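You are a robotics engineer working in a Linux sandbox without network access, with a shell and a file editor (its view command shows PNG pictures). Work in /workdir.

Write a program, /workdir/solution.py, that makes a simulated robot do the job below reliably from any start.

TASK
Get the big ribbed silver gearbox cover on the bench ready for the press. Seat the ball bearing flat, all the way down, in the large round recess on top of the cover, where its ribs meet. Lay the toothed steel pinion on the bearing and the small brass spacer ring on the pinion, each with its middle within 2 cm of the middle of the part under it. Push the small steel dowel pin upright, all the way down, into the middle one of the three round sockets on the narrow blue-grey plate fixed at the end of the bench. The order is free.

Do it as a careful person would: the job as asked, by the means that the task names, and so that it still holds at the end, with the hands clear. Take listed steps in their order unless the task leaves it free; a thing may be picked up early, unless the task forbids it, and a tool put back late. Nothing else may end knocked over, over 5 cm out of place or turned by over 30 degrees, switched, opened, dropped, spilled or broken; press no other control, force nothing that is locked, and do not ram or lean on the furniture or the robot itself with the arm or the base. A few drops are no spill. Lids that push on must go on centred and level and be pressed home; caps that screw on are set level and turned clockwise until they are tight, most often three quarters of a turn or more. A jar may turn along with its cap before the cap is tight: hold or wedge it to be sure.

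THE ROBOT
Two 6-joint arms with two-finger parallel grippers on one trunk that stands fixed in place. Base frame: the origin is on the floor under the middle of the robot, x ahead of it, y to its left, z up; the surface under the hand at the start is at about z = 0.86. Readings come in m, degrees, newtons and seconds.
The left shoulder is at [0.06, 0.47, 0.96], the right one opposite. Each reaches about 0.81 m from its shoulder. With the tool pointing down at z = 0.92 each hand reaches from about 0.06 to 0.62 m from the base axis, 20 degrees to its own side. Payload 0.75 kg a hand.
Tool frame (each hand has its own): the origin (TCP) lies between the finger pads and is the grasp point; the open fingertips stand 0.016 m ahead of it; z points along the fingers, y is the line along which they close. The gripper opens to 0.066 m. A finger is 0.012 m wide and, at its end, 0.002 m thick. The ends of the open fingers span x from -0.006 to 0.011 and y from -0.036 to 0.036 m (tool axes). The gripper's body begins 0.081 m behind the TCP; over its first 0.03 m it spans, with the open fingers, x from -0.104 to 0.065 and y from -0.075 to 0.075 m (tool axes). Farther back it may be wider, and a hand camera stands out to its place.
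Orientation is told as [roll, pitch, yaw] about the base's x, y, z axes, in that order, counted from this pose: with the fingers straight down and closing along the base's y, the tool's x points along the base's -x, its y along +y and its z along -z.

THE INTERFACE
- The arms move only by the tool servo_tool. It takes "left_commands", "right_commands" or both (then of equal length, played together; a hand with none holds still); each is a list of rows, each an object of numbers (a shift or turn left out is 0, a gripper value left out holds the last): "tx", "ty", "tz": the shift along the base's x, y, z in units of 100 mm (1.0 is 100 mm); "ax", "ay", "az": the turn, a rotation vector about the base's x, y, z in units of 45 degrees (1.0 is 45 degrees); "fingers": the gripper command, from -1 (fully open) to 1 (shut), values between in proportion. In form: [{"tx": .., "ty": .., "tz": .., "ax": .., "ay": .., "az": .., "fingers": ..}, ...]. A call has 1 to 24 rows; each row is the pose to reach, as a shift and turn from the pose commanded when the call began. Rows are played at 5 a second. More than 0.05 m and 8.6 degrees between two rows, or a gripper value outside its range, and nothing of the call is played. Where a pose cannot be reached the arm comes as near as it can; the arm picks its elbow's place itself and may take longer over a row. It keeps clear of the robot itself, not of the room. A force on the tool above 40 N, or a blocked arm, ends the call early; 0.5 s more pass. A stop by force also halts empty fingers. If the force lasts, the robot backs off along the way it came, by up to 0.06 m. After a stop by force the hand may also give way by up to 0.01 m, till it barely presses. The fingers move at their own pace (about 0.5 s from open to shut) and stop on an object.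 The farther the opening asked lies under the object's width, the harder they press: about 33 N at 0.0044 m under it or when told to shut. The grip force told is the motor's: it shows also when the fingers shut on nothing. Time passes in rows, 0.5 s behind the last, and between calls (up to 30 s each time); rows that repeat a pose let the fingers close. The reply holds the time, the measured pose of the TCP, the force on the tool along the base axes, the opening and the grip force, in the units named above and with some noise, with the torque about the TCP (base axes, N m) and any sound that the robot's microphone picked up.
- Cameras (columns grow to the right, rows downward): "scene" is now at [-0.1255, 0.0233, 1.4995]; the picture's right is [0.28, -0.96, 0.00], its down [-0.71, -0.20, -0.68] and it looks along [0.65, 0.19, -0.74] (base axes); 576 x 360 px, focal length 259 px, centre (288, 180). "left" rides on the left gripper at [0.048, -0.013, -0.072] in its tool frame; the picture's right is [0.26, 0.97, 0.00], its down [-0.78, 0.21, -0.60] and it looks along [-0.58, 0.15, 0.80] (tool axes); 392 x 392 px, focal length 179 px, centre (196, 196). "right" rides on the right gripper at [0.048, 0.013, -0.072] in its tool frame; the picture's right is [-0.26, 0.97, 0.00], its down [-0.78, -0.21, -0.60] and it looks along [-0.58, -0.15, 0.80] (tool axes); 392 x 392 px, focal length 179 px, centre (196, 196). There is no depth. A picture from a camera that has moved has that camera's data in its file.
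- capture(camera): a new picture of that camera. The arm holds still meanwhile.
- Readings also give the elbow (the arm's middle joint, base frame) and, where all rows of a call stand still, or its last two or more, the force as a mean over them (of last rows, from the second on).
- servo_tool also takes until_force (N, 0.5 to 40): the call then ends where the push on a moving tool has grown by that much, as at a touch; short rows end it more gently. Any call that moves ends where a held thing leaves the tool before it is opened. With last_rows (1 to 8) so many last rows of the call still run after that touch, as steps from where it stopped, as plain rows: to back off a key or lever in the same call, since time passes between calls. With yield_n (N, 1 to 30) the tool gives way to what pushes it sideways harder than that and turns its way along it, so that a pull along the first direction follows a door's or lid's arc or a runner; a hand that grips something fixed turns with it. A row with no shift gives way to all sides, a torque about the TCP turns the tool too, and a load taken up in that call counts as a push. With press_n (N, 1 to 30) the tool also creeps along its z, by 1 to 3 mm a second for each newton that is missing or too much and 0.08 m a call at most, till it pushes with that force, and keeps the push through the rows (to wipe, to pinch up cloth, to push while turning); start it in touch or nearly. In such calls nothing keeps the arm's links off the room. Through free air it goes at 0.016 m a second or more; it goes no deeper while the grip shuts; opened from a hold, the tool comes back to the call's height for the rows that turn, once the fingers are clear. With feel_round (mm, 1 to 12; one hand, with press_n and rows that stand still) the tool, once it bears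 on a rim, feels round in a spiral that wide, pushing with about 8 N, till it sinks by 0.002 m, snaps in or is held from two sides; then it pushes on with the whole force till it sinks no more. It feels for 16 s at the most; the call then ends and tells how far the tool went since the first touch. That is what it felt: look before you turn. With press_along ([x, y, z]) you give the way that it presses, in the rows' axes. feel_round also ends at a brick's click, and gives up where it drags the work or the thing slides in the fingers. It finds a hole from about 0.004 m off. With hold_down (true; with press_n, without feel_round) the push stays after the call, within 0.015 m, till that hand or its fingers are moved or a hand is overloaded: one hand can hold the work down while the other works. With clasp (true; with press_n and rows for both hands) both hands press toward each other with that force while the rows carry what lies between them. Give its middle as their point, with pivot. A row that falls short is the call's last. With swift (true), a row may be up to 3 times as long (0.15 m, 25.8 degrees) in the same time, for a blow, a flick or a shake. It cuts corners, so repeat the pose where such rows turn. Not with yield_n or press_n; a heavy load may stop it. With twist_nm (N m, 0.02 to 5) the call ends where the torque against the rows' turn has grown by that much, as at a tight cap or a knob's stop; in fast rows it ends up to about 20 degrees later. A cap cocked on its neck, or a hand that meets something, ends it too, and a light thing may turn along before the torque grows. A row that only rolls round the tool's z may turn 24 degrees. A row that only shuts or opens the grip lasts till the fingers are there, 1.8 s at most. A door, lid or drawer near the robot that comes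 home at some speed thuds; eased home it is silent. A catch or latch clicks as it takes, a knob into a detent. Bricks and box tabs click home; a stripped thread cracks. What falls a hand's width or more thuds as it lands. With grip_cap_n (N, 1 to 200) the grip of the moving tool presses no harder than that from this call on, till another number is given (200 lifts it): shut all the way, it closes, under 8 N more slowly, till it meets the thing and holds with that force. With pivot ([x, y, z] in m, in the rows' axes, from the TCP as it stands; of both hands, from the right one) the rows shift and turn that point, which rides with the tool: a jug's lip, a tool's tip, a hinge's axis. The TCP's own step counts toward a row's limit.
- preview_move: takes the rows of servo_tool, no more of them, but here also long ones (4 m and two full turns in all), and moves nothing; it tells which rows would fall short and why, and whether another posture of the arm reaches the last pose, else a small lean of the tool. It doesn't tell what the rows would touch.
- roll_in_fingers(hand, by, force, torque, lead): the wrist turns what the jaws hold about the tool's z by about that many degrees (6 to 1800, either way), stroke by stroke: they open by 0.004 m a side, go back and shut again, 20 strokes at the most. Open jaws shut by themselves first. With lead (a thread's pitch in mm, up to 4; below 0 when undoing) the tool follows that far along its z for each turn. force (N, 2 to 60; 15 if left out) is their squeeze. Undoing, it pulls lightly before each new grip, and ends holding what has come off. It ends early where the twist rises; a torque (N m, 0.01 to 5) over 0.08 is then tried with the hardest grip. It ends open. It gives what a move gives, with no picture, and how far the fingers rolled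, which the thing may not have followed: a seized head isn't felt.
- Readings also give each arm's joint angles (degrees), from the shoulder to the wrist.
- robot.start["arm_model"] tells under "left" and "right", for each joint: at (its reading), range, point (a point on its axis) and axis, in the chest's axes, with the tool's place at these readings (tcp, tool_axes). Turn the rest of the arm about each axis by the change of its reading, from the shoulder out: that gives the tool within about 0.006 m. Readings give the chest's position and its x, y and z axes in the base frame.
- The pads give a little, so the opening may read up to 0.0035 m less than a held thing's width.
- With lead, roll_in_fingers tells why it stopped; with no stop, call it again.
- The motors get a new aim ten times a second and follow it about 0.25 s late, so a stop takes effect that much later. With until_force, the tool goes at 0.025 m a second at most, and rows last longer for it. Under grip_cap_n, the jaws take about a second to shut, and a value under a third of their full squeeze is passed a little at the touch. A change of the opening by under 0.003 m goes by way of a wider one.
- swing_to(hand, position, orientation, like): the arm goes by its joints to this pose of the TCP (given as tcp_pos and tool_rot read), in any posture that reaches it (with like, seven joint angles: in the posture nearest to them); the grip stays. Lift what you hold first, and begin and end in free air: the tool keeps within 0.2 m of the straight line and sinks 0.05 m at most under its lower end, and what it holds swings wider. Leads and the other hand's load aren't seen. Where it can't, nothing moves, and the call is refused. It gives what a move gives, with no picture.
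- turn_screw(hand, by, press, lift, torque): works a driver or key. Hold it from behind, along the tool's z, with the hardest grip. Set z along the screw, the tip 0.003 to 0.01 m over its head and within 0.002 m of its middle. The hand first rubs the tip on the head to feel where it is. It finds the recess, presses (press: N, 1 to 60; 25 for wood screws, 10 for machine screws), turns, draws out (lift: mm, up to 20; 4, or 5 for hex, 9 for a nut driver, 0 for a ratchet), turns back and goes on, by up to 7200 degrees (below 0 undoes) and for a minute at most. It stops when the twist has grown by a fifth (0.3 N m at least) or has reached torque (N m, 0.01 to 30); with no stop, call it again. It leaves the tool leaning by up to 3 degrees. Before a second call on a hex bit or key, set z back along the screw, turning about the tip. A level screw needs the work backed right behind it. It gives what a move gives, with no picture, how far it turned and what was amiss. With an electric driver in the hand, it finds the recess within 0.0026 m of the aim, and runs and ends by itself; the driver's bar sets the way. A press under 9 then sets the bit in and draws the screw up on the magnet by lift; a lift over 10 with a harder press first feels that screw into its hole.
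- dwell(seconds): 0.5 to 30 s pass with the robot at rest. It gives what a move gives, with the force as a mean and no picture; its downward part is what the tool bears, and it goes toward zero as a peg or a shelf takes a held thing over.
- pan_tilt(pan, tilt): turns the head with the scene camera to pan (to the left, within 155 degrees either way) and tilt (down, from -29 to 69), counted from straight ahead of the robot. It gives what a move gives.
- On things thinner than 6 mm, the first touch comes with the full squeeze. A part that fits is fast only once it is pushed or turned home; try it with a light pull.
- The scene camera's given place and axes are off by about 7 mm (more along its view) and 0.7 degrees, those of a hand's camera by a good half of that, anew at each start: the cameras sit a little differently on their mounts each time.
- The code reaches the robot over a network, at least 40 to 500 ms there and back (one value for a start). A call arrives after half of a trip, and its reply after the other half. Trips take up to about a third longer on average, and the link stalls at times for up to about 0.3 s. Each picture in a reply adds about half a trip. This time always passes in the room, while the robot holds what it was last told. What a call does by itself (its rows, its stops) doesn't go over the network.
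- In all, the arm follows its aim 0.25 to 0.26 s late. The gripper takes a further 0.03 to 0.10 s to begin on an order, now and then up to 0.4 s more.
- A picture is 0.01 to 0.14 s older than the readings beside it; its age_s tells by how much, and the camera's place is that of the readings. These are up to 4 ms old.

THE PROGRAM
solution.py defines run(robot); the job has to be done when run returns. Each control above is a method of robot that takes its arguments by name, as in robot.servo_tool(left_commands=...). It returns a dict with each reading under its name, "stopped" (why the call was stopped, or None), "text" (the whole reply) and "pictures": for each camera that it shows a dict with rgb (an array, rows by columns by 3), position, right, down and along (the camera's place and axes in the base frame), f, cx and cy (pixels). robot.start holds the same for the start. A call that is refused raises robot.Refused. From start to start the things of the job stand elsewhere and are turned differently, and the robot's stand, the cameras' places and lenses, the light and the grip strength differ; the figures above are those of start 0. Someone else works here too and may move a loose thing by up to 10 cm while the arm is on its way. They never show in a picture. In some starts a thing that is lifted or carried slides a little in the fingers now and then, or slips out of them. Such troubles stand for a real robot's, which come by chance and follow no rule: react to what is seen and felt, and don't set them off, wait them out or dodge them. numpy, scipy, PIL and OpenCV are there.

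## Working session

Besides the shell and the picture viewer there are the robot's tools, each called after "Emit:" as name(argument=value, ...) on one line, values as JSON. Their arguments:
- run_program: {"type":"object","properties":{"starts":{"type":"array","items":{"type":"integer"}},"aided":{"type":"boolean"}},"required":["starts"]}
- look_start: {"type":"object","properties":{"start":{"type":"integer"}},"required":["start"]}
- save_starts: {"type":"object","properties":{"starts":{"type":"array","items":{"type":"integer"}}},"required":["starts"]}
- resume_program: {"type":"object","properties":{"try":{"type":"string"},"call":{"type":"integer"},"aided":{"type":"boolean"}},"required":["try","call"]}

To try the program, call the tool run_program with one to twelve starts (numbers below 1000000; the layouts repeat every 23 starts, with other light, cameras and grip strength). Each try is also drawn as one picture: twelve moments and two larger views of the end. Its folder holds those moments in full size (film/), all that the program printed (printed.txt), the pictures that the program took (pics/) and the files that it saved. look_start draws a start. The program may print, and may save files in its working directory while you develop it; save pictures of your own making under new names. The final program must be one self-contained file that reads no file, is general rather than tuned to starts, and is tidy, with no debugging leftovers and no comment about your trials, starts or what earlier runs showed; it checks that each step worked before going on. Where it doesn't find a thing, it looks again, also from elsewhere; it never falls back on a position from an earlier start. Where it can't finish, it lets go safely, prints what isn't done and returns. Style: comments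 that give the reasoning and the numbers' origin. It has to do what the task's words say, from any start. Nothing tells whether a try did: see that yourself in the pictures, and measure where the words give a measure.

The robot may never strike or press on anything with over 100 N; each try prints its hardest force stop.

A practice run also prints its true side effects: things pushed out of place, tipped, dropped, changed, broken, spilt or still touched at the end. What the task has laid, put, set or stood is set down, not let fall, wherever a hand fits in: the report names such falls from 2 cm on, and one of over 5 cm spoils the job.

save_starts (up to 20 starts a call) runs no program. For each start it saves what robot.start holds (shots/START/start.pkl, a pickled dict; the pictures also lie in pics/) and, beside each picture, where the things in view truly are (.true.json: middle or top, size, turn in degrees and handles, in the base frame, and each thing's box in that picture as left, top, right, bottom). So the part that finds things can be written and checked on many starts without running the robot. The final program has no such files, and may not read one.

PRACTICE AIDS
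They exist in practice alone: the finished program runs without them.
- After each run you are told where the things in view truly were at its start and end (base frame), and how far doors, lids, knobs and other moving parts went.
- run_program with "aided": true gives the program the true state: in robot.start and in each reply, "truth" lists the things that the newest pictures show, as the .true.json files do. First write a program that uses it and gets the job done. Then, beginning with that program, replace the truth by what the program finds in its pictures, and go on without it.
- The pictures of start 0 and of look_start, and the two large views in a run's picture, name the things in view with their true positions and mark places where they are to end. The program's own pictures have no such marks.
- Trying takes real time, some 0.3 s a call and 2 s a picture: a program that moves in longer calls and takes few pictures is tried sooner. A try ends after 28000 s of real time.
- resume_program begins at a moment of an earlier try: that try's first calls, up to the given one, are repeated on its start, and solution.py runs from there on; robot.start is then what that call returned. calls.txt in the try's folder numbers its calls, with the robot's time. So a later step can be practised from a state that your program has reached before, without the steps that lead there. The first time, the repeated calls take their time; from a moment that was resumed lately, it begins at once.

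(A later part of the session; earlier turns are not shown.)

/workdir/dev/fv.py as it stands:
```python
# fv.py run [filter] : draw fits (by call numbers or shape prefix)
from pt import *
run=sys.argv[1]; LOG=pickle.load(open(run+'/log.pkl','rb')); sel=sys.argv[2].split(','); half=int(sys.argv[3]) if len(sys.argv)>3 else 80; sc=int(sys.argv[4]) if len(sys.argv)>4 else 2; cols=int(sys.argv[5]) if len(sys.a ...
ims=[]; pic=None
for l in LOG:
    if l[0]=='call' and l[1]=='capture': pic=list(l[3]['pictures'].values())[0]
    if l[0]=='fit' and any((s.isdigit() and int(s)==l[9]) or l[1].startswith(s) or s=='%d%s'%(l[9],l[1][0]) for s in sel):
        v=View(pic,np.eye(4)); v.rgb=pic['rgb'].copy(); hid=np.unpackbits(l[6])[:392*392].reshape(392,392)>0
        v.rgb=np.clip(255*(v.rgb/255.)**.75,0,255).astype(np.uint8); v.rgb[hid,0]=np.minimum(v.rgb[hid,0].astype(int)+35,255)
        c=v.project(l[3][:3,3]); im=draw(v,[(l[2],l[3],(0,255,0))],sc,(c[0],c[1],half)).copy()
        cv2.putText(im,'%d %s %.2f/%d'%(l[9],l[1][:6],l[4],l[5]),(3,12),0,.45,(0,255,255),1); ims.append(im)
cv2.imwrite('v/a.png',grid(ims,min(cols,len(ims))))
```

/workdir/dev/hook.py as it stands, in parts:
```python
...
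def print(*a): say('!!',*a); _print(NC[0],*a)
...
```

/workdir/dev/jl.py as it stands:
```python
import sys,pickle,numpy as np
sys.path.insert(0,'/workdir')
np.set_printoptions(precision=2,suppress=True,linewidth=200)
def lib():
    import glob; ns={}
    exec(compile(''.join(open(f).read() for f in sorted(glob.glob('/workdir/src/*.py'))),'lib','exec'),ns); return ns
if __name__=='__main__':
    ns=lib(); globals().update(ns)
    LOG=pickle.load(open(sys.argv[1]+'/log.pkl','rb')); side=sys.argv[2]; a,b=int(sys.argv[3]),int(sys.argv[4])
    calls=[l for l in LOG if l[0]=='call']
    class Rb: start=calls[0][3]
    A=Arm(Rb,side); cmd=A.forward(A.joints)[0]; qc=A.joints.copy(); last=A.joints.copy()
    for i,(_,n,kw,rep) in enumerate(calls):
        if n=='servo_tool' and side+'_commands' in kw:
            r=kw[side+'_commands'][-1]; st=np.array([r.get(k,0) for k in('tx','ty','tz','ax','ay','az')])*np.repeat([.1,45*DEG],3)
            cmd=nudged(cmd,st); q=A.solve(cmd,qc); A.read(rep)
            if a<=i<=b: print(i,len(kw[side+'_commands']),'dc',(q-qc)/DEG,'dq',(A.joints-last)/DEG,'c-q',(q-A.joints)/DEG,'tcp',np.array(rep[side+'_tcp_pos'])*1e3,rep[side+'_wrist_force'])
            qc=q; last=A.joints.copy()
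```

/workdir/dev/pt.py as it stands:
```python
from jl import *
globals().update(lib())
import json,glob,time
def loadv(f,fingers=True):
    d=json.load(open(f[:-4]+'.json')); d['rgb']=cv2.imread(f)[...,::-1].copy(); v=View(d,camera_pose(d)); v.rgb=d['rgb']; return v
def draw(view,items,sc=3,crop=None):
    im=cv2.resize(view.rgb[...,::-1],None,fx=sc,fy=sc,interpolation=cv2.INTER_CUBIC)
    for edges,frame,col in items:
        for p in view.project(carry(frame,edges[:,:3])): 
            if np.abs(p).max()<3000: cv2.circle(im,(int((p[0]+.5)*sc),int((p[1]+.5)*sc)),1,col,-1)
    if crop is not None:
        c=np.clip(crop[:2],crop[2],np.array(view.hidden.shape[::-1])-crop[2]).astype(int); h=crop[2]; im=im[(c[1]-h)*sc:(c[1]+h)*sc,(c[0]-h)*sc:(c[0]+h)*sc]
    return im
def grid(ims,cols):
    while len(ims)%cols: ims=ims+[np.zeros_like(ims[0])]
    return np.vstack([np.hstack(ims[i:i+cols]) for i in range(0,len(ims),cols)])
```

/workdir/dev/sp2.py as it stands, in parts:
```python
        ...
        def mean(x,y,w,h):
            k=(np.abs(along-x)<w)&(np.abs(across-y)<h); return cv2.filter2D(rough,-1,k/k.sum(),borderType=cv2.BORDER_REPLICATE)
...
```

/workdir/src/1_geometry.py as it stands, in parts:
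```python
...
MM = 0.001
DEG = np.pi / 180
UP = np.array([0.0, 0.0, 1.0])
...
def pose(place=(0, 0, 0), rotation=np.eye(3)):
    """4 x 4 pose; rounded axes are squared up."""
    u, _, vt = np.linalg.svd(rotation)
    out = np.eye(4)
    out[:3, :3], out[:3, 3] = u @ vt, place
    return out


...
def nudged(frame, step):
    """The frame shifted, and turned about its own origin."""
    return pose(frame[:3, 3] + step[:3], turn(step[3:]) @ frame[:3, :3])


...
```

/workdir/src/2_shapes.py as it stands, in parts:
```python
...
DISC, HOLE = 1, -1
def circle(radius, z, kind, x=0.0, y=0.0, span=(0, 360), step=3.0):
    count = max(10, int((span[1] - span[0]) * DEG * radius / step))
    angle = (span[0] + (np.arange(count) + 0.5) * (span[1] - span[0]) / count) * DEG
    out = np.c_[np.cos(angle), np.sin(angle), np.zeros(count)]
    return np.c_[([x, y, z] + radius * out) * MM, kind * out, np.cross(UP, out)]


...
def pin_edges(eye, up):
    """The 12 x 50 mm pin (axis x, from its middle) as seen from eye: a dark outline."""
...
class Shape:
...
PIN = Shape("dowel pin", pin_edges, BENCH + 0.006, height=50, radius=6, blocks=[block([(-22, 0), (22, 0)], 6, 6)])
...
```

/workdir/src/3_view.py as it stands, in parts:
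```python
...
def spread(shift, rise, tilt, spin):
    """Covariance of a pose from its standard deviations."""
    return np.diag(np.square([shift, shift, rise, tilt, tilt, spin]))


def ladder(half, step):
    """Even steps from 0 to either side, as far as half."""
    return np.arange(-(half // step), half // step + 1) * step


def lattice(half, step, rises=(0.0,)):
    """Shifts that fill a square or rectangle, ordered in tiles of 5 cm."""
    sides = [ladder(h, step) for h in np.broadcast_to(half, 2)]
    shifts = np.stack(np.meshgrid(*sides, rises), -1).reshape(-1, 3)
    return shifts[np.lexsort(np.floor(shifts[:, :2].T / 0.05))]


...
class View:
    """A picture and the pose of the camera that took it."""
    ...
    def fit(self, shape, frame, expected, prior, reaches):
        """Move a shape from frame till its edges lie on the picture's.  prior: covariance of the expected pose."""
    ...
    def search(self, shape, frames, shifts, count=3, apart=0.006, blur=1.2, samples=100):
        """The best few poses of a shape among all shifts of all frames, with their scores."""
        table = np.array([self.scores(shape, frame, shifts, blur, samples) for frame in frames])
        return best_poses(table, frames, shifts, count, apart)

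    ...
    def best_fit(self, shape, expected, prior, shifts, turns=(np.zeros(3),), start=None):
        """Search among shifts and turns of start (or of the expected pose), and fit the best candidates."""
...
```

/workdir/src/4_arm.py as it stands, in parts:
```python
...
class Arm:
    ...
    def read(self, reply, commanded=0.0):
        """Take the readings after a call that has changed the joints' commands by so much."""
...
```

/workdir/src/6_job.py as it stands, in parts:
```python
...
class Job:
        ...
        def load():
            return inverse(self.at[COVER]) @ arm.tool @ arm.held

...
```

```bash
cd /workdir; grep -H 'PLACED dowel' runs/037_start*/trace.txt | sed 's/PLACED.*T\[/ /' | cut -c6-150; grep -B8 -A8 '\[stop\]' runs/037_start103/trace.txt | cut -c1-210; for r in runs/037_start*; do echo $r pecks $(awk '/grasp dowel/{n=0} / sink /{n++} END{print n}' $r/trace.txt) rubs $(grep -c ' rub ' $r/trace.txt) $(grep -c 'PLACED ball' $r/trace.txt); done
```

```text
037_start103/trace.txt:196  0.63, -0.151, 0.893]/0
037_start42/trace.txt:171  0.579, -0.151, 0.893]/0
037_start43/trace.txt:140  0.63, -0.151, 0.893]/0
037_start44/trace.txt:139  0.63, -0.151, 0.893]/0
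037_start45/trace.txt:349  0.58, -0.151, 0.893]/0
037_start46/trace.txt:172  0.63, -0.151, 0.893]/0
037_start47/trace.txt:199  0.63, -0.151, 0.893]/180
037_start48/trace.txt:202  0.63, -0.151, 0.893]/0
037_start49/trace.txt:224  0.63, -0.101, 0.893]/0
037_start50/trace.txt:197  0.629, -0.15, 0.893]/0
037_start51/trace.txt:134  0.629, -0.15, 0.893]/0
037_start52/trace.txt:152  0.629, -0.151, 0.893]/0
 89    fit cover 0.92/473 [575.  230.7 911.1] 0.1 d [ 0.1 -0.   0.1 -0.1 -0.1  0. ] T[0.57, 0.22, 0.911]/None
 89    fit cover 0.92/473 [575.  230.7 911.1] 0.1 d [ 0.1 -0.   0.1 -0.1 -0.1  0. ] T[0.57, 0.22, 0.911]/None
 89 PLACED pinion [ 4.8  0.4 16.4] 0.2 T[0.574, 0.22, 0.94]/0
 91    fit spacer ring 0.95/87 [282.4  57.7 859.4] 0.0 d [16.  -7.7 -0.6  0.  -0.  -6.1] T[0.271, 0.057, 0.866]/0
 91 grasp spacer ring 0 room 80
 95    fit spacer ring 1.00/92 [284.8  55.8 859.4] 0.1 d [ 2.3 -1.7 -0.6  0.  -0.1  0. ] T[0.271, 0.057, 0.866]/0
 97    trim 2 left [ 0.1 -0.6 -0.7 -0.   0.2 -0. ]
 99    fit spacer ring 0.96/88 [284.4  54.5 859.6] 0.1 d [-0.5 -1.1 -0.4  0.  -0.1 -0. ] T[0.271, 0.057, 0.866]/0
106   [stop] stopped in row 4 (left hand): the force on the tool passed its limit at 40 N (the readings are from after the stop); the commanded pose is now the measured one
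107    trim 8 left [-0.7  0.7 -4.3 -0.1 -0.2  1.4]
108    grip w 36.5 tip [285.2  52.7 869.2]
110    fit spacer ring 1.00/80 [287.9  56.4 889.1] 0.5 d [ 3.5  1.3  0.4  0.1 -0.2 -0. ] T[0.275, 0.058, 0.894]/0
112    fit spacer ring 0.93/74 [576.3 228.6 961.7] 0.5 d [ 2.1  3.1  0.5 -0.2 -0.2  0. ] T[0.565, 0.218, 0.969]/1
112    fit cover 0.88/222 [579.2 231.1 912.2] 0.2 d [ 4.5  0.3  1.2  0.2 -0.1  0.4] T[0.57, 0.22, 0.911]/None
112    fit cover 0.88/222 [579.2 231.1 912.2] 0.3 d [ 4.5  0.2  1.2  0.2 -0.1  0.4] T[0.57, 0.22, 0.911]/None
112      rel [-2.9 -2.4 49.6] [0.5 0.3] w 36.5 F [6.3, -2.2, 0.6]
116    trim 4 left [-0.7  0.4 -1.8  0.2  0.5 -0.6]
runs/037_start103 pecks 5 rubs 2 2
runs/037_start42 pecks 5 rubs 1 2
runs/037_start43 pecks 4 rubs 2 2
runs/037_start44 pecks 3 rubs 1 2
runs/037_start45 pecks 4 rubs 2 3
runs/037_start46 pecks 3 rubs 2 2
runs/037_start47 pecks 3 rubs 4 2
runs/037_start48 pecks 3 rubs 3 4
runs/037_start49 pecks 11 rubs 2 2
runs/037_start50 pecks 8 rubs 3 2
runs/037_start51 pecks 3 rubs 2 2
runs/037_start52 pecks 5 rubs 1 2
```

```bash
cd /workdir; awk '/grasp dowel/{c++} c==1' runs/037_start45/trace.txt | grep -v 'fit socket\|trim' | head -60 | cut -c1-170
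```

```text
137 grasp dowel pin 0 room 59
141    fit dowel pin 0.60/54 [394.9 -63.5 865.9] 0.0 x[57.3 -0.1 -0. ] d [ 1.7 -4.4 -0.   0.   0.  -2.5] T[0.395, -0.06, 0.866]/90
145    sink 26.5 -> 19.1 [-2.5, -5.0, 9.7]
147    fit dowel pin 0.63/57 [387.6 -63.3 866.4] 0.0 x[57.3  1.7 -0. ] d [-7.2  0.2 -0.  -0.   0.   1.7] T[0.395, -0.06, 0.866]/90
151    sink 13.3 -> 6.2 [-4.2, -3.3, 11.1]
153    fit dowel pin 0.60/54 [385.7 -63.2 866.6] 0.0 x[57.3  2.2 -0. ] d [-2.   0.1 -0.   0.  -0.   0.5] T[0.395, -0.06, 0.866]/90
154    grip w 10.6 tip [374.4 -63.3 865.4]
159    fit dowel pin 0.63/31 [478.2 -87.4 931.3] 94.6 x[  4.5   0.9 -57.1] d [ 0.5 -0.  -2.5  1.7 -5.5  0.1] T[0.476, -0.084, 0.923]/1
160    fit pin's top 0.00/13 [475.5 -87.7 956.2] 4.6 d [-0.7  0.1 -0.  -0.   0.  -0. ] 
163      rel [-5.9  2.7 41.3] [ 0.3 -0. ] w 10.6 F [-8.9, -7.2, -3.7]
172      rel [-0.9  0.5 27.6] [ 0.3 -0.4] w 10.4 F [2.4, 2.0, -2.6]
180      rel [ 0.4 -0.1 28.6] [-0.2  0.9] w 10.4 F [-9.3, -7.5, -4.4]
181    sink 14.6 -> 11.6 [3.1, 2.4, 5.8]
182    sink 31.1 -> 8.5 [-9.0, -6.0, 12.9]
183      rel [-0.1  0.1  8.7] [0.5 2.3] w 10.2 F [-9.0, -6.0, 12.9]
185    fit pin's top 0.00/17 [ 582.9 -148.4  946.4] 2.4 d [-0.4 -0.  -0.  -0.   0.1 -0. ] 
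186      rel [ 1.5  1.1 28.3] [0.2 2.4] w 10.2 F [8.8, 7.6, -0.5]
188      rel [ 0.3 -0.9 26.6] [1.3 0.6] w 10.6 F [9.6, 7.7, -0.8]
194      rel [-0.4 -0.2 27.8] [1.1 0.6] w 10.6 F [12.0, 8.7, 0.5]
195    sink 13.8 -> 8.5 [0.4, 0.1, 4.3]
196    sink 33.3 -> 10.7 [-8.5, -6.9, 9.5]
197      rel [-1.8 -0.8  8.6] [2.1 1.8] w 10.4 F [-8.5, -6.9, 9.5]
199    fit pin's top 0.00/18 [ 581.  -149.7  947. ] 2.6 d [-0.9 -0.2 -0.  -0.1  0.1 -0. ] 
200      rel [-1.4 -0.5 29. ] [1.8 1.8] w 10.4 F [13.7, 10.6, 0.2]
203      rel [ 0.7  0.6 27.9] [1.3 0.8] w 10.4 F [-5.6, -4.3, -3.2]
204    sink 13.9 -> 11.5 [1.4, 1.4, 6.5]
205    sink 30.5 -> 8.0 [-12.3, -5.9, 15.7]
206      rel [0.2 0.  8.6] [2.2 2.2] w 10.4 F [-12.3, -5.9, 15.7]
208    fit pin's top 0.00/19 [ 584.8 -148.2  943.7] 3.4 d [-0.7 -0.1 -0.  -0.   0.1 -0. ] 
209      rel [ 2.1  0.6 25.9] [2.1 2.6] w 10.4 F [-1.9, -1.0, -3.2]
212      rel [-1.7 -0.2 28.5] [0.1 0.2] w 10.4 F [-2.9, -3.0, -3.8]
213    sink 14.5 -> 8.7 [0.3, 1.0, 4.6]
214    sink 33.9 -> 11.4 [-9.0, -6.9, 11.6]
215      rel [-3.2 -1.7  8.4] [1.2 1.8] w 10.4 F [-9.0, -6.9, 11.6]
217    fit pin's top 0.00/18 [ 578.3 -151.   947.5] 2.1 d [-1.  -0.1 -0.  -0.   0.1 -0. ] 
218      rel [-3.4 -1.8 29.5] [1.  1.8] w 10.4 F [15.7, 10.7, -0.1]
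227      rel [-0.4  1.1 29. ] [1.1 0.5] w 10.4 F [1.6, -1.9, -1.7]
228    sink 15.0 -> 9.9 [-0.3, -1.4, 4.0]
229    sink 33.2 -> 10.8 [-12.4, -10.8, 10.9]
230      rel [-2.   0.4  8.6] [2.3 1.5] w 10.4 F [-12.4, -10.8, 10.9]
232    fit pin's top 0.00/18 [ 581.6 -148.5  945.7] 2.7 d [-0.9 -0.1 -0.  -0.   0.1  0. ] 
233      rel [-1.   0.9 27.7] [2.3 1.4] w 10.4 F [-2.7, -3.8, -4.2]
240      rel [ 0.4 -1.  29.5] [1.7 0.6] w 10.4 F [-4.7, -2.5, -4.1]
241    sink 15.5 -> 12.5 [-3.6, -2.1, 4.6]
242    sink 31.0 -> 8.4 [-14.4, -10.4, 10.8]
243      rel [-0.7 -1.1  8.6] [2.7 1.9] w 10.4 F [-14.4, -10.4, 10.8]
245    fit pin's top 0.00/17 [ 583.6 -149.3  948.1] 3.1 d [-0.8 -0.1 -0.  -0.   0.1 -0. ] 
246      rel [ 0.5  0.1 29.9] [2.5 1.7] w 10.4 F [10.0, 7.2, 1.9]
253      rel [-0.4  0.3 28.8] [-0.2  1. ] w 10.4 F [1.1, 0.8, -2.9]
254    sink 14.8 -> 12.9 [-1.3, -0.6, 5.1]
255    sink 30.0 -> 7.4 [-3.0, -0.6, 15.0]
256      rel [-1.1  0.2  8.5] [0.9 2.1] w 10.4 F [-3.0, -0.6, 15.0]
258    fit pin's top 0.00/19 [ 582.1 -149.6  948.3] 2.0 d [-0.8 -0.1 -0.  -0.   0.1 -0. ] 
259      rel [ 0.4  0.1 30.2] [0.7 1.7] w 10.4 F [8.5, 6.6, -0.6]
262      rel [ 2.8  0.9 28.3] [0.3 0.4] w 10.4 F [7.4, 7.3, 1.0]
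263    sink 14.3 -> 13.3 [-2.3, -2.1, 5.0]
264    sink 29.0 -> 6.7 [-17.7, -12.6, 13.4]
265      rel [ 1.  -0.2  8.4] [1.4 2. ] w 10.4 F [-17.7, -12.6, 13.4]
267    fit pin's top 0.00/18 [ 583.6 -148.3  942.4] 3.0 d [-0.9 -0.1 -0.  -0.   0.1 -0. ] 
268      rel [ 1.2  0.7 24.4] [1.8 2.3] w 10.4 F [11.7, 10.8, -1.3]
```

```bash
cd /workdir; head -2 runs/037_start45/trace.txt; head -2 runs/037_start103/trace.txt; grep -n 'fit dowel\|fit pin.s\|anchor right' runs/037_start45/trace.txt | tail -9 | cut -c1-170; python3 dev/fv.py runs/037_start45 137d,141d,147d,153d,159d,160p,185p,349p 50 4 4
```

```text
  0 mount True [-0.7  0.3  5.9  0.3 -0.2 -0.3]
  0 mount True [ 5.9  0.3 -1.4  0.1  0.2  0. ]
  0 mount True [-1.2  3.6  3.9  0.   0.   0.5]
  0 mount True [-5.6 -3.9  1.8  0.   0.1  0.3]
284:287    fit pin's top 0.00/19 [ 584.5 -147.9  941.3] 2.9 d [-0.6 -0.  -0.  -0.   0.1 -0. ] 
301:313 anchor right [ 0.  -0.5  0.1  0.3  0.4  4.3] sd [1.8 0.9 1.4 0.5 0.7 0.8]
302:315    fit dowel pin 0.90/81 [286.2   0.7 866. ] 0.0 x[51.3 25.6 -0. ] d [10.3 -1.4 -0.  -0.   0.   6.5] T[0.287, 0.004, 0.866]/90
304:319    fit dowel pin 0.93/84 [291.   -1.1 865.9] 0.0 x[52. 24. -0.] d [ 4.8 -1.8 -0.1 -0.   0.  -1.8] T[0.287, 0.004, 0.866]/90
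307:325    fit dowel pin 0.59/53 [282.9  -4.2 868.5] 0.0 x[51.7 24.8 -0. ] d [-8.1 -3.1  0.   0.  -0.   0.8] T[0.287, 0.004, 0.866]/90
310:330    fit dowel pin 0.64/58 [288.1  -1.3 868.3] 0.0 x[52.4 23.3 -0. ] d [ 5.2  2.9 -0.  -0.   0.  -1.6] T[0.287, 0.004, 0.866]/90
312:336    fit dowel pin 0.96/53 [479.7 -89.9 940.2] 92.6 x[  2.5   0.8 -57.2] d [ 1.6  0.3 -2.8  0.8 -2.9 -0. ] T[0.477, -0.085, 0.938]/2
313:337    fit pin's top 1.00/27 [478.3 -89.7 965.1] 2.5 d [-0.3  0.5 -0.  -0.1  0.2 -0. ] 
326:349    fit pin's top 1.00/48 [ 581.7 -153.9  915. ] 0.2 d [ 0.4  0.1 -3.1 -0.1  0.2  0. ] 
```

View /workdir/v/a.png

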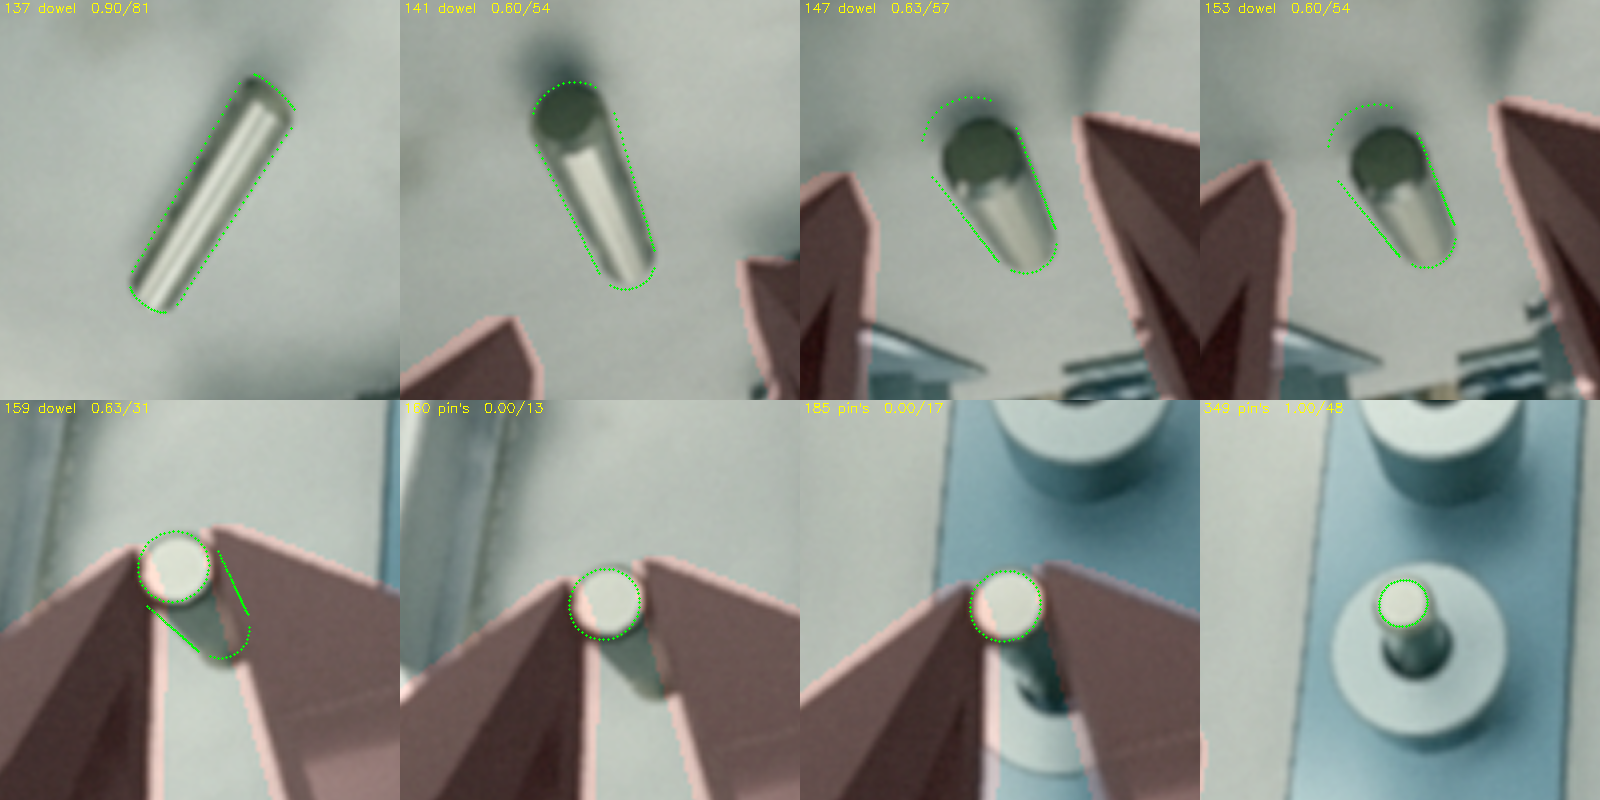

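```bash
cd /workdir; cat > dev/pl.py <<'EOF'
# dataset of lying-pin looks
from pt import *
data=[]
for r in sorted(glob.glob('runs/03[13-9]_start*/log.pkl')):
    LOG=pickle.load(open(r,'rb')); T={}
    for l in LOG:
        if l[0]=='call':
            if l[1]=='capture': pic=list(l[3]['pictures'].values())[0]; side=l[2]['camera']
            for t in l[3].get('truth') or []: T[t['name']]=t
        if l[0]=='fit' and l[1]=='dowel pin' and abs((l[7]@l[3])[2,0])<.3 and l[4]>0.3:
            data.append(dict(run=r[5:-8],call=l[9],pic=pic,cam=l[7],exp=l[8],fit=l[7]@l[3],share=l[4],hid=l[6],T=np.array(T['dowel pin'].get('centre'))))
pickle.dump(data,open('dev/pl.pkl','wb')); print(len(data))
EOF
python3 dev/pl.py
cat > dev/pl2.py <<'EOF'
from pt import *
import pt
data=pickle.load(open('dev/pl.pkl','rb'))
def mk(face,r=4.6,step=1.0):
    def f(eye,up):
        e=pin_edges(eye,up)
        for end in (1,-1):
            if face and end*eye[0]>0.025 and end*up[0]<=.7:
                c=circle(r,0,HOLE,step=step)[:,[2,0,1,5,3,4,8,6,7]]+np.eye(9)[0]*25*end*MM
                if face==2: c=c[c[:,1:3]@eye[1:]>0]
                e=np.vstack([e,c])
        return e
    return Shape('p',f,PIN.level,50,6)
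def one(d,sh,rise,rises=(0,)):
    v=View(d['pic'],d['cam']); v.hidden=np.unpackbits(d['hid'])[:392*392].reshape(392,392)>0
    far=np.linalg.norm(d['cam'][:3,3]-d['fit'][:3,3])>.13
    half=.035 if far else .012
    turns=np.outer(ladder(31 if far else 6,5),UP)*DEG
    return v,v.best_fit(sh,d['exp'],spread(.05,rise*MM,.2*DEG,10*DEG),lattice(half,1.5*MM,np.array(rises)*MM),turns)
if __name__=='__main__':
    cfg=[(mk(0),.2),(mk(1),.2),(mk(2),.2),(mk(1),2,(-3,0,3))]
    last=None; rows=[]
    for d in data:
        dist=np.linalg.norm(d['cam'][:3,3]-d['fit'][:3,3])
        out=[]
        for c in cfg:
            v,f=one(d,*c); ax=d['fit'][:3,0]*np.sign(d['fit'][:3,0]@(d['fit'][:3,3]-d['cam'][:3,3]))
            out.append((f.share,(f.pose[:3,3]-d['T'])@ax/MM,f.pose[2,3]/MM-866))
        rows.append((d['run'],d['call'],dist,out))
    pickle.dump(rows,open('dev/pl2.pkl','wb'))
    for r in rows:
        if r[2]<.13: print(r[0][:3],r[0][9:].rjust(3),'%3d %3.0f'%(r[1],r[2]/MM),' | '.join('%.2f %5.1f'%o[:2] for o in r[3]),'%4.1f'%r[3][-1][2])
EOF
time python3 dev/pl2.py > /tmp/o.txt; wc -l /tmp/o.txt; tail -62 /tmp/o.txt
```

```text
188
113 /tmp/o.txt
034   3 109 128 0.84   0.4 | 0.78   0.0 | 0.77   0.4 | 0.85   2.3 -2.0
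034   3 113 117 0.92   1.5 | 0.81   1.4 | 0.87   1.4 | 0.79   2.1 -0.9
034   7 128 123 0.94  -4.7 | 0.80  -5.3 | 0.88  -5.2 | 0.79  -4.1 -1.1
034   7 132 108 0.93  -5.7 | 0.78  -5.7 | 0.88  -5.7 | 0.79  -5.7  1.0
034   7 154 117 0.84  -4.4 | 0.70  -1.1 | 0.76  -4.4 | 0.78   0.3 -1.4
034   7 158 109 0.87  -4.6 | 0.75  -1.4 | 0.77  -0.8 | 0.80   1.0 -1.1
035  17 124 112 0.52 -21.6 | 0.47 -22.0 | 0.45 -18.2 | 0.81 -14.7 -3.6
035  17 128 112 0.94 -14.4 | 0.83 -14.4 | 0.87 -14.4 | 0.82 -13.7 -3.1
035  17 133 105 0.98 -14.9 | 0.85 -15.1 | 0.90 -15.0 | 0.81 -14.8 -3.3
035  18 117 115 0.94  -5.6 | 0.83  -6.3 | 0.83  -6.8 | 0.89  -3.7  0.3
035  32 135 123 0.80  -6.3 | 0.75  -7.1 | 0.76  -7.2 | 0.76  -6.5 -0.5
035  32 139 109 0.89  -8.2 | 0.70  -8.2 | 0.81  -8.2 | 0.75  -9.4  1.9
035  33 111 107 0.78  -1.4 | 0.69  -1.8 | 0.72  -1.6 | 0.75   2.1  4.8
035  33 117 117 0.89  -0.3 | 0.72  -0.6 | 0.79  -0.3 | 0.80   1.8  5.7
035  34 105 122 0.74  10.2 | 0.68   9.6 | 0.67  10.1 | 0.72  11.5 -1.8
035  34 110 104 0.91   7.5 | 0.70   7.4 | 0.79   7.4 | 0.69   9.4  0.8
035  34 114 106 0.93   7.6 | 0.73   7.5 | 0.83   7.5 | 0.70   8.1  1.2
035  35 115 115 0.56 -14.2 | 0.53 -17.9 | 0.52 -14.6 | 0.89 -11.1 -3.2
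035  35 120 106 0.94 -12.2 | 0.81 -12.2 | 0.88 -12.2 | 0.81 -11.3 -2.3
035  35 125 105 0.98 -11.5 | 0.85 -11.6 | 0.93 -11.5 | 0.85 -11.5 -2.3
035  36 127 129 0.81  -7.5 | 0.72  -7.7 | 0.73  -7.5 | 0.73  -5.8 -1.7
035  36 132 116 0.94  -7.3 | 0.75  -7.4 | 0.84  -7.3 | 0.75  -7.5  0.1
035  37 151 128 0.86   3.6 | 0.81   3.1 | 0.84   3.4 | 0.81   4.8 -1.3
035  37 158 112 0.92   1.5 | 0.81   1.4 | 0.86   1.5 | 0.86   3.0  0.1
035  38 141 115 0.89 -12.3 | 0.79 -12.6 | 0.82 -12.4 | 0.81 -10.2  1.0
035  39 112 119 0.77  -5.0 | 0.70  -5.5 | 0.72  -5.5 | 0.86  -3.2 -1.8
035  39 116 102 0.83  -9.1 | 0.67  -8.9 | 0.71  -9.0 | 0.85  -3.2 -0.6
035  39 120 110 0.87  -5.0 | 0.75  -6.3 | 0.81  -5.9 | 0.83  -3.9 -0.4
035  40 115 109 0.56 -19.2 | 0.45 -16.8 | 0.49 -15.9 | 0.75 -12.3 -3.9
035  40 120 106 0.92 -14.7 | 0.74 -14.8 | 0.79 -14.7 | 0.80 -13.0 -2.6
035  40 126 103 0.96 -13.7 | 0.81 -14.4 | 0.85 -13.7 | 0.82 -13.2 -2.5
035  41 118 122 0.98  -7.8 | 0.85  -7.9 | 0.94  -7.8 | 0.83  -7.0 -1.0
037 103 137 123 0.83   8.1 | 0.76   7.9 | 0.74   8.1 | 0.81  10.0 -2.2
037 103 141 109 0.88   8.6 | 0.76   8.4 | 0.80   8.6 | 0.77   8.7 -0.7
037  42 130 119 1.00  10.1 | 0.87   9.9 | 0.95  10.0 | 0.86  10.1  1.6
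037  43 108 124 0.87  -2.0 | 0.80  -2.9 | 0.84  -2.8 | 0.75  -0.9 -1.6
037  43 112 106 0.96  -4.6 | 0.85  -4.8 | 0.84  -4.6 | 0.82  -2.6  1.0
037  43 117 109 0.84  -4.3 | 0.76  -5.1 | 0.79  -4.6 | 0.79  -3.0  1.1
037  44 105 122 0.80  -2.0 | 0.72  -2.0 | 0.71  -2.0 | 0.82  -0.7 -1.6
037  44 109 103 1.00  -3.7 | 0.80  -3.8 | 0.88  -3.7 | 0.76  -2.6  0.3
037  45 141 128 0.60  -0.1 | 0.50  -9.2 | 0.58  -0.2 | 0.85   4.1 -3.7
037  45 147 110 0.63  -7.4 | 0.55  -7.3 | 0.58  -7.5 | 0.86   3.6 -2.2
037  45 153 114 0.60  -9.4 | 0.52  -9.2 | 0.55  -2.1 | 0.81   4.0 -2.2
037  45 325 109 0.59  -7.3 | 0.51  -7.3 | 0.52  -7.2 | 0.79   3.6 -0.6
037  45 330 122 0.64  -1.2 | 0.58  -7.6 | 0.57  -6.7 | 0.83   4.5 -0.2
037  46 142 120 0.80  -7.6 | 0.76  -7.8 | 0.78  -8.0 | 0.79  -5.3 -2.3
037  46 146 108 0.96  -8.1 | 0.81  -8.3 | 0.88  -8.1 | 0.81  -7.9 -0.0
037  47 113 118 0.66   1.4 | 0.64   0.7 | 0.62   0.5 | 0.77   4.1 -2.8
037  47 118 105 0.93   0.6 | 0.81  -0.3 | 0.85   0.6 | 0.82   2.4 -0.7
037  47 165 119 0.48  -9.6 | 0.42  -9.6 | 0.42  -9.9 | 0.60 -12.7  3.4
037  47 170 102 0.59 -12.7 | 0.52 -16.3 | 0.56 -16.2 | 0.53 -16.0  3.4
037  48 177 121 0.66  13.0 | 0.60  12.6 | 0.62  12.8 | 0.75  15.9 -3.1
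037  48 181 107 0.99  11.5 | 0.83  11.4 | 0.89  11.5 | 0.83  12.2  0.5
037  49 118 129 0.66  -3.3 | 0.68  -3.6 | 0.63  -3.3 | 0.86  -1.0 -2.4
037  49 123 120 0.98  -1.3 | 0.86  -1.4 | 0.91  -1.4 | 0.84  -0.9 -1.9
037  49 129 120 0.96  -0.1 | 0.83  -0.2 | 0.92  -0.2 | 0.83  -1.1 -1.7
037  50 109 114 0.87  -7.2 | 0.72  -7.4 | 0.77  -7.3 | 0.80  -5.9  0.8
037  50 114 118 1.00  -8.1 | 0.82  -8.7 | 0.87  -8.1 | 0.80  -6.4  1.2
037  51 109 115 0.77 -13.5 | 0.73 -13.8 | 0.70 -14.0 | 0.86 -11.3 -2.3
037  51 113 104 1.00 -11.1 | 0.85 -11.1 | 0.94 -11.2 | 0.85 -12.1 -0.8
037  52 111 118 0.82   0.2 | 0.79  -0.3 | 0.79  -0.3 | 0.78   1.7 -1.6
037  52 117 101 0.94  -2.2 | 0.76  -2.2 | 0.85  -2.2 | 0.83  -0.8  1.1
real	2m15.758s
user	2m4.872s
sys	0m10.486s
```

```bash
cd /workdir; cat > dev/pl3.py <<'EOF'
from pl2 import *
R=(-3,0,3)
cfg=[(mk(0),.2),(mk(0),2,R),(mk(1),2,R),(mk(2),2,R),(mk(1,step=1.5),2,R),(mk(1,5.0,1.5),2,R),(mk(1,step=1.5),3,(-6,-3,0,3,6))]
rows=[]
for d in data:
    dist=np.linalg.norm(d['cam'][:3,3]-d['fit'][:3,3]); out=[]
    if dist>.135: continue
    for c in cfg:
        v,f=one(d,*c); ax=d['fit'][:3,0]*np.sign(d['fit'][:3,0]@(d['fit'][:3,3]-d['cam'][:3,3]))
        out.append((f.share,(f.pose[:3,3]-d['T'])@ax/MM,f.pose[2,3]/MM-866))
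    rows.append((d['run'],d['call'],dist,np.array(out)))
df=np.array([b[3][:,1]-a[3][:,1] for a,b in zip(rows,rows[1:]) if a[0]==b[0] and b[1]-a[1]<9])
sh=np.array([r[3][:,0] for r in rows]); z=np.array([r[3][:,2] for r in rows])
print('rms',np.sqrt((df**2).mean(0))); print('>3',(abs(df)>3).sum(0),len(df)); print('share pct',np.percentile(sh,[0,2,5,50],axis=0)); print('z',z.mean(0),z.std(0))
for r in rows:
    if r[3][:,0][4]<.7: print(r[:2],r[3][:,0],r[3][:,1])
EOF
cd dev; time PYTHONPATH=$PYTHONPATH python3 - <<'EOF'
import os,sys; sys.path.insert(0,'/workdir/dev'); os.chdir('/workdir'); exec(open('dev/pl3.py').read())
EOF
cd ..; awk '/grasp dowel/{c++} c>=1' runs/037_start47/trace.txt | grep -v 'fit socket\|trim' | head -32 | cut -c1-170;  python3 dev/fv.py runs/037_start47 dowel 50 3 5
```

```text
rms [3.61 1.68 1.56 1.73 1.47 1.86 1.67]
>3 [17  6  5  4  5  9  5] 65
share pct [[0.34 0.34 0.35 0.34 0.34 0.29 0.34]
 [0.52 0.72 0.61 0.67 0.64 0.65 0.64]
 [0.54 0.76 0.69 0.73 0.73 0.66 0.72]
 [0.85 0.91 0.81 0.86 0.83 0.81 0.83]]
z [ 0.3  -0.67 -0.89 -0.87 -0.82 -0.66 -0.98] [1.49 1.8  1.79 1.81 1.81 1.79 1.92]
('031_start3', 143) [0.71 0.73 0.61 0.7  0.63 0.65 0.64] [-0.24  0.11 -0.11 -0.64 -0.14  0.22 -0.13]
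('031_start7', 128) [0.34 0.34 0.35 0.34 0.34 0.29 0.34] [3.41 3.41 3.36 3.34 3.33 3.28 3.3 ]
('037_start47', 165) [0.48 0.72 0.6  0.64 0.64 0.65 0.63] [ -9.64 -12.64 -12.73 -12.7  -12.64 -12.89 -13.25]
('037_start47', 170) [0.59 0.59 0.53 0.52 0.57 0.55 0.5 ] [-12.67 -12.21 -15.98 -15.42 -15.93 -15.9  -12.23]
109 grasp dowel pin 0 room 48
113    fit dowel pin 0.66/59 [446.1 -74.4 866. ] 0.0 x[57.3 -0.9 -0. ] d [ 2.1 -1.  -0.1  0.   0.  -1.3] T[0.445, -0.06, 0.866]/90
116    sink 25.5 -> 18.4 [-2.8, -5.5, 6.6]
118    fit dowel pin 0.93/84 [445.4 -73.4 866.3] 0.1 x[57.3 -0.9 -0.1] d [-0.7  1.  -0.1  0.   0.   0. ] T[0.445, -0.06, 0.866]/90
119    grip w 10.7 tip [432.3 -75.4 865.5]
123   [stop] stopped in row 8 (right hand): the held thing left the tool; the commanded pose is now the measured one
123 !! the right arm was stopped: stopped in row 8 (right hand): the held thing left the tool; the commanded pose is now the measured one
124    grip w 0.0 tip [ 511.9 -101.9  939.1]
130 survey cover [549. 212.] socket [ 603. -149.] dowel  [474. -62.]
136 anchor right [ 0.  -0.1  0.2 -3.6  2.1 -1.5] sd [1.5 1.  1.6 0.4 0.7 0.8]
138    fit cover 0.24/53 [572.1 193.2 911.3] 0.1 d [-0.2 -3.1  0.3  0.  -0.   0.9] T[0.57, 0.22, 0.911]/None
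138    fit cover 0.21/46 [574.7 198.4 906.5] 0.4 d [ 2.3  2.1 -4.5 -0.3  0.3  1.1] T[0.57, 0.22, 0.911]/None
138    fit dowel pin 0.47/42 [487.5 -64.6 866. ] 0.0 x[-22.9  52.5   0. ] d [ -9.9  13.4   0.    0.    0.  -36.5] T[0.494, -0.048, 0.866]/90
144    fit cover 0.38/72 [571.6 206.8 907.7] 0.6 d [-0.8 10.5 -3.3 -0.5  0.3 -0.4] T[0.57, 0.22, 0.911]/None
144    fit cover 0.39/74 [571.4 206.8 907.7] 0.6 d [-1.  10.5 -3.3 -0.5  0.3 -0.3] T[0.57, 0.22, 0.911]/None
144    fit dowel pin 0.40/36 [488.5 -64.1 866. ] 0.0 x[-22.4  52.7   0. ] d [ -1.5  -0.1   0.    0.    0.  -17. ] T[0.494, -0.048, 0.866]/90
144 !! the dowel pin is not where it was last seen
153 survey cover [550. 214.] socket [ 604. -149.] dowel  [490. -64.]
159 anchor right [ 0.  -0.4  0.6 -3.6  1.9 -1.5] sd [1.5 0.9 1.5 0.4 0.7 0.7]
161    fit cover 0.54/80 [568.2 206.7 911.3] 0.1 d [-3.3  9.2  0.3 -0.1  0.  -0. ] T[0.57, 0.22, 0.911]/None
161    fit cover 0.54/81 [568.2 206.6 911.3] 0.1 d [-3.2  9.2  0.3 -0.1  0.  -0. ] T[0.57, 0.22, 0.911]/None
161    fit dowel pin 0.87/78 [493.9 -62.2 866. ] 0.0 x[-22.4  52.7   0. ] d [-17.5  18.3  -0.    0.    0.  -17. ] T[0.494, -0.048, 0.866]/90
161 grasp dowel pin 6 room 13
165    fit dowel pin 0.48/43 [495.3 -57.9 866. ] 0.0 x[-21.6  53.1  -0. ] d [ 1.3  4.3  0.  -0.  -0.  -0.9] T[0.494, -0.048, 0.866]/90
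168    sink 25.8 -> 15.6 [-10.9, -7.1, 7.3]
170    fit dowel pin 0.59/53 [494.8 -61.4 869.7] 0.0 x[-21.9  52.9   0. ] d [-0.4 -3.5 -0.   0.   0.   0.3] T[0.494, -0.048, 0.866]/90
171    grip w 10.5 tip [498.7 -72.3 867.6]
177    fit dowel pin 1.00/62 [ 524.1 -107.   938.3] 90.2 x[  0.2  -0.1 -57.3] d [ 0.5  0.1 -1.  -0.1 -0.  -0. ] T[0.524, -0.091, 0.937]/179
178    fit pin's top 1.00/37 [ 524.  -106.9  963.3] 0.3 d [-0.   0.   0.   0.1 -0.1  0. ] 
180      rel [-0.5  1.8 38.7] [ 0.7 -0.2] w 10.5 F [7.2, 6.8, 0.0]
184      rel [ 0.8  0.6 27.7] [ 0.6 -0. ] w 10.5 F [3.6, 1.7, -0.6]
191      rel [-0.1  0.1 27.2] [0.8 0.1] w 10.5 F [-0.5, 1.4, -0.8]
real	1m27.208s
user	1m21.342s
sys	0m5.860s
```

View /workdir/v/a.png

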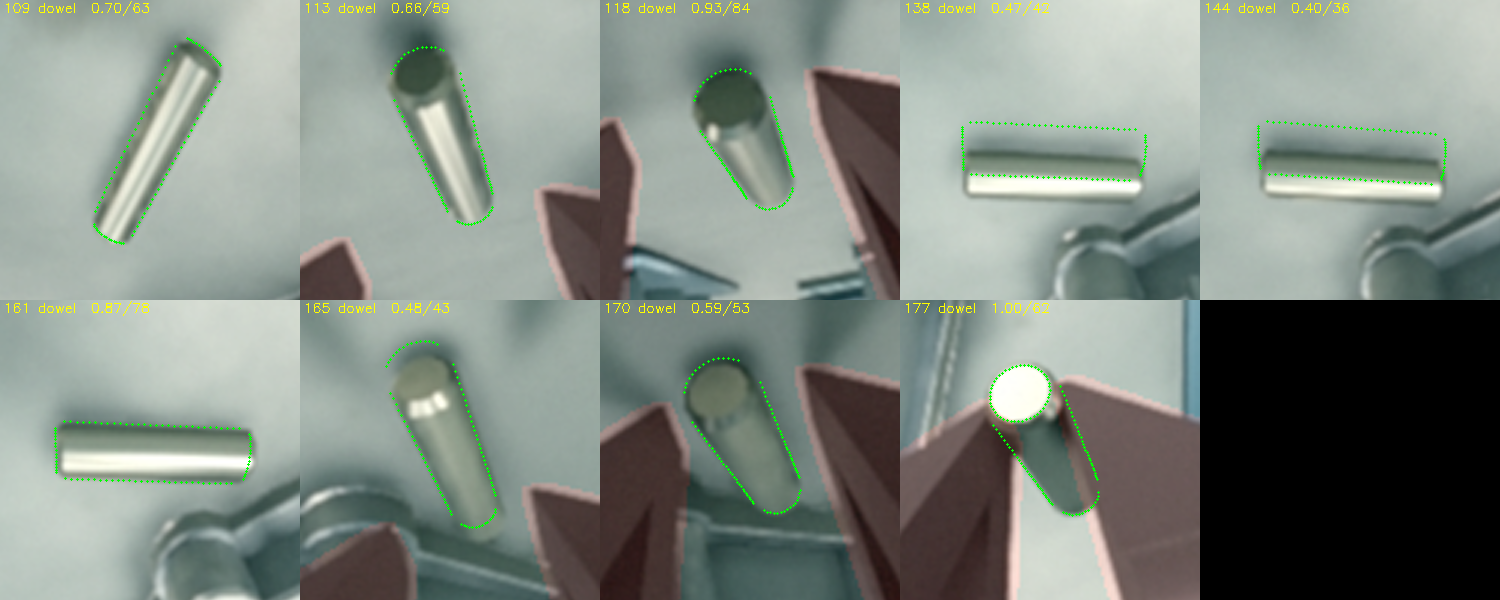

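```bash
cd /workdir; cat > dev/pl4.py <<'EOF'
from pl2 import *
R=(-3,0,3)
def one2(d,rise,rises,count,apart):
    v=View(d['pic'],d['cam']); v.hidden=np.unpackbits(d['hid'])[:392*392].reshape(392,392)>0
    far=np.linalg.norm(d['cam'][:3,3]-d['fit'][:3,3])>.135
    half=.035 if far else .012
    turns=np.outer(ladder(41 if far else 6,5),UP)*DEG
    found=v.search(PIN,[nudged(d['exp'],np.r_[0,0,0,t]) for t in turns],lattice(half,1.5*MM,np.array(rises)*MM),count,apart)
    fits=[v.fit(PIN,f,d['exp'],spread(.05,rise*MM,.2*DEG,10*DEG),(5,3,2,2,1.5)) for _,f in [(0,d['exp']),*found]]
    return max(fits,key=lambda f:f.hits*f.share)
cfg=[(.2,(0,),3,.006),(2,(0,),3,.006),(2,(0,),8,.0025),(2,R,8,.0025)]
rows=[]
for d in data:
    dist=np.linalg.norm(d['cam'][:3,3]-d['fit'][:3,3]); out=[]
    for c in cfg:
        f=one2(d,*c); ax=d['fit'][:3,0]*np.sign(d['fit'][:3,0]@(d['fit'][:3,3]-d['cam'][:3,3]))
        out.append((f.share,(f.pose[:3,3]-d['T'])@ax/MM,f.pose[2,3]/MM-866))
    rows.append((d['run'],d['call'],dist,np.array(out)))
for far in (0,1):
    rs=[r for r in rows if (r[2]>.135)==far]
    df=np.array([b[3][:,1]-a[3][:,1] for a,b in zip(rs,rs[1:]) if a[0]==b[0] and b[1]-a[1]<9])
    sh=np.array([r[3][:,0] for r in rs]); z=np.array([r[3][:,2] for r in rs])
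    print('rms',np.sqrt((df**2).mean(0))); print('>3',(abs(df)>3).sum(0),len(df)); print('share pct',np.percentile(sh,[0,2,5,50],axis=0)); print('z',z.mean(0),z.std(0))
    for r in rs:
        if r[3][:,0][2]<.7: print(r[:2],r[3][:,0],r[3][:,1])
EOF
time python3 - <<'EOF'
import os,sys; sys.path.insert(0,'/workdir/dev'); exec(open('dev/pl4.py').read())
EOF
```

```text
rms [3.55 1.73 1.78 1.85]
>3 [17  6  6  7] 65
share pct [[0.34 0.34 0.34 0.34]
 [0.52 0.73 0.74 0.73]
 [0.54 0.76 0.77 0.76]
 [0.85 0.91 0.91 0.91]]
z [ 0.29 -0.67 -0.66 -0.67] [1.49 1.8  1.8  1.81]
('031_start7', 128) [0.34 0.34 0.34 0.34] [3.41 3.41 3.41 3.41]
('037_start47', 170) [0.59 0.59 0.59 0.59] [-12.67 -12.21 -12.21 -12.21]
rms [6.54 5.71 6.5  6.54]
>3 [3 3 3 3] 4
share pct [[0.4  0.4  0.42 0.42]
 [0.5  0.53 0.54 0.54]
 [0.61 0.66 0.68 0.67]
 [0.81 0.82 0.83 0.83]]
z [-0.01 -0.72 -0.71 -0.73] [0.01 0.83 0.86 0.86]
('034_start12', 151) [0.62 0.67 0.68 0.67] [-10.67 -10.27 -10.6  -10.23]
('037_start42', 91) [0.57 0.66 0.66 0.64] [2.8  3.57 3.57 3.58]
('037_start47', 138) [0.47 0.48 0.49 0.49] [-12.67 -12.66 -12.67 -12.67]
('037_start47', 144) [0.4  0.4  0.42 0.42] [-12.67 -12.71 -12.53 -12.51]
real	1m49.220s
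user	1m43.596s
sys	0m5.677s
```

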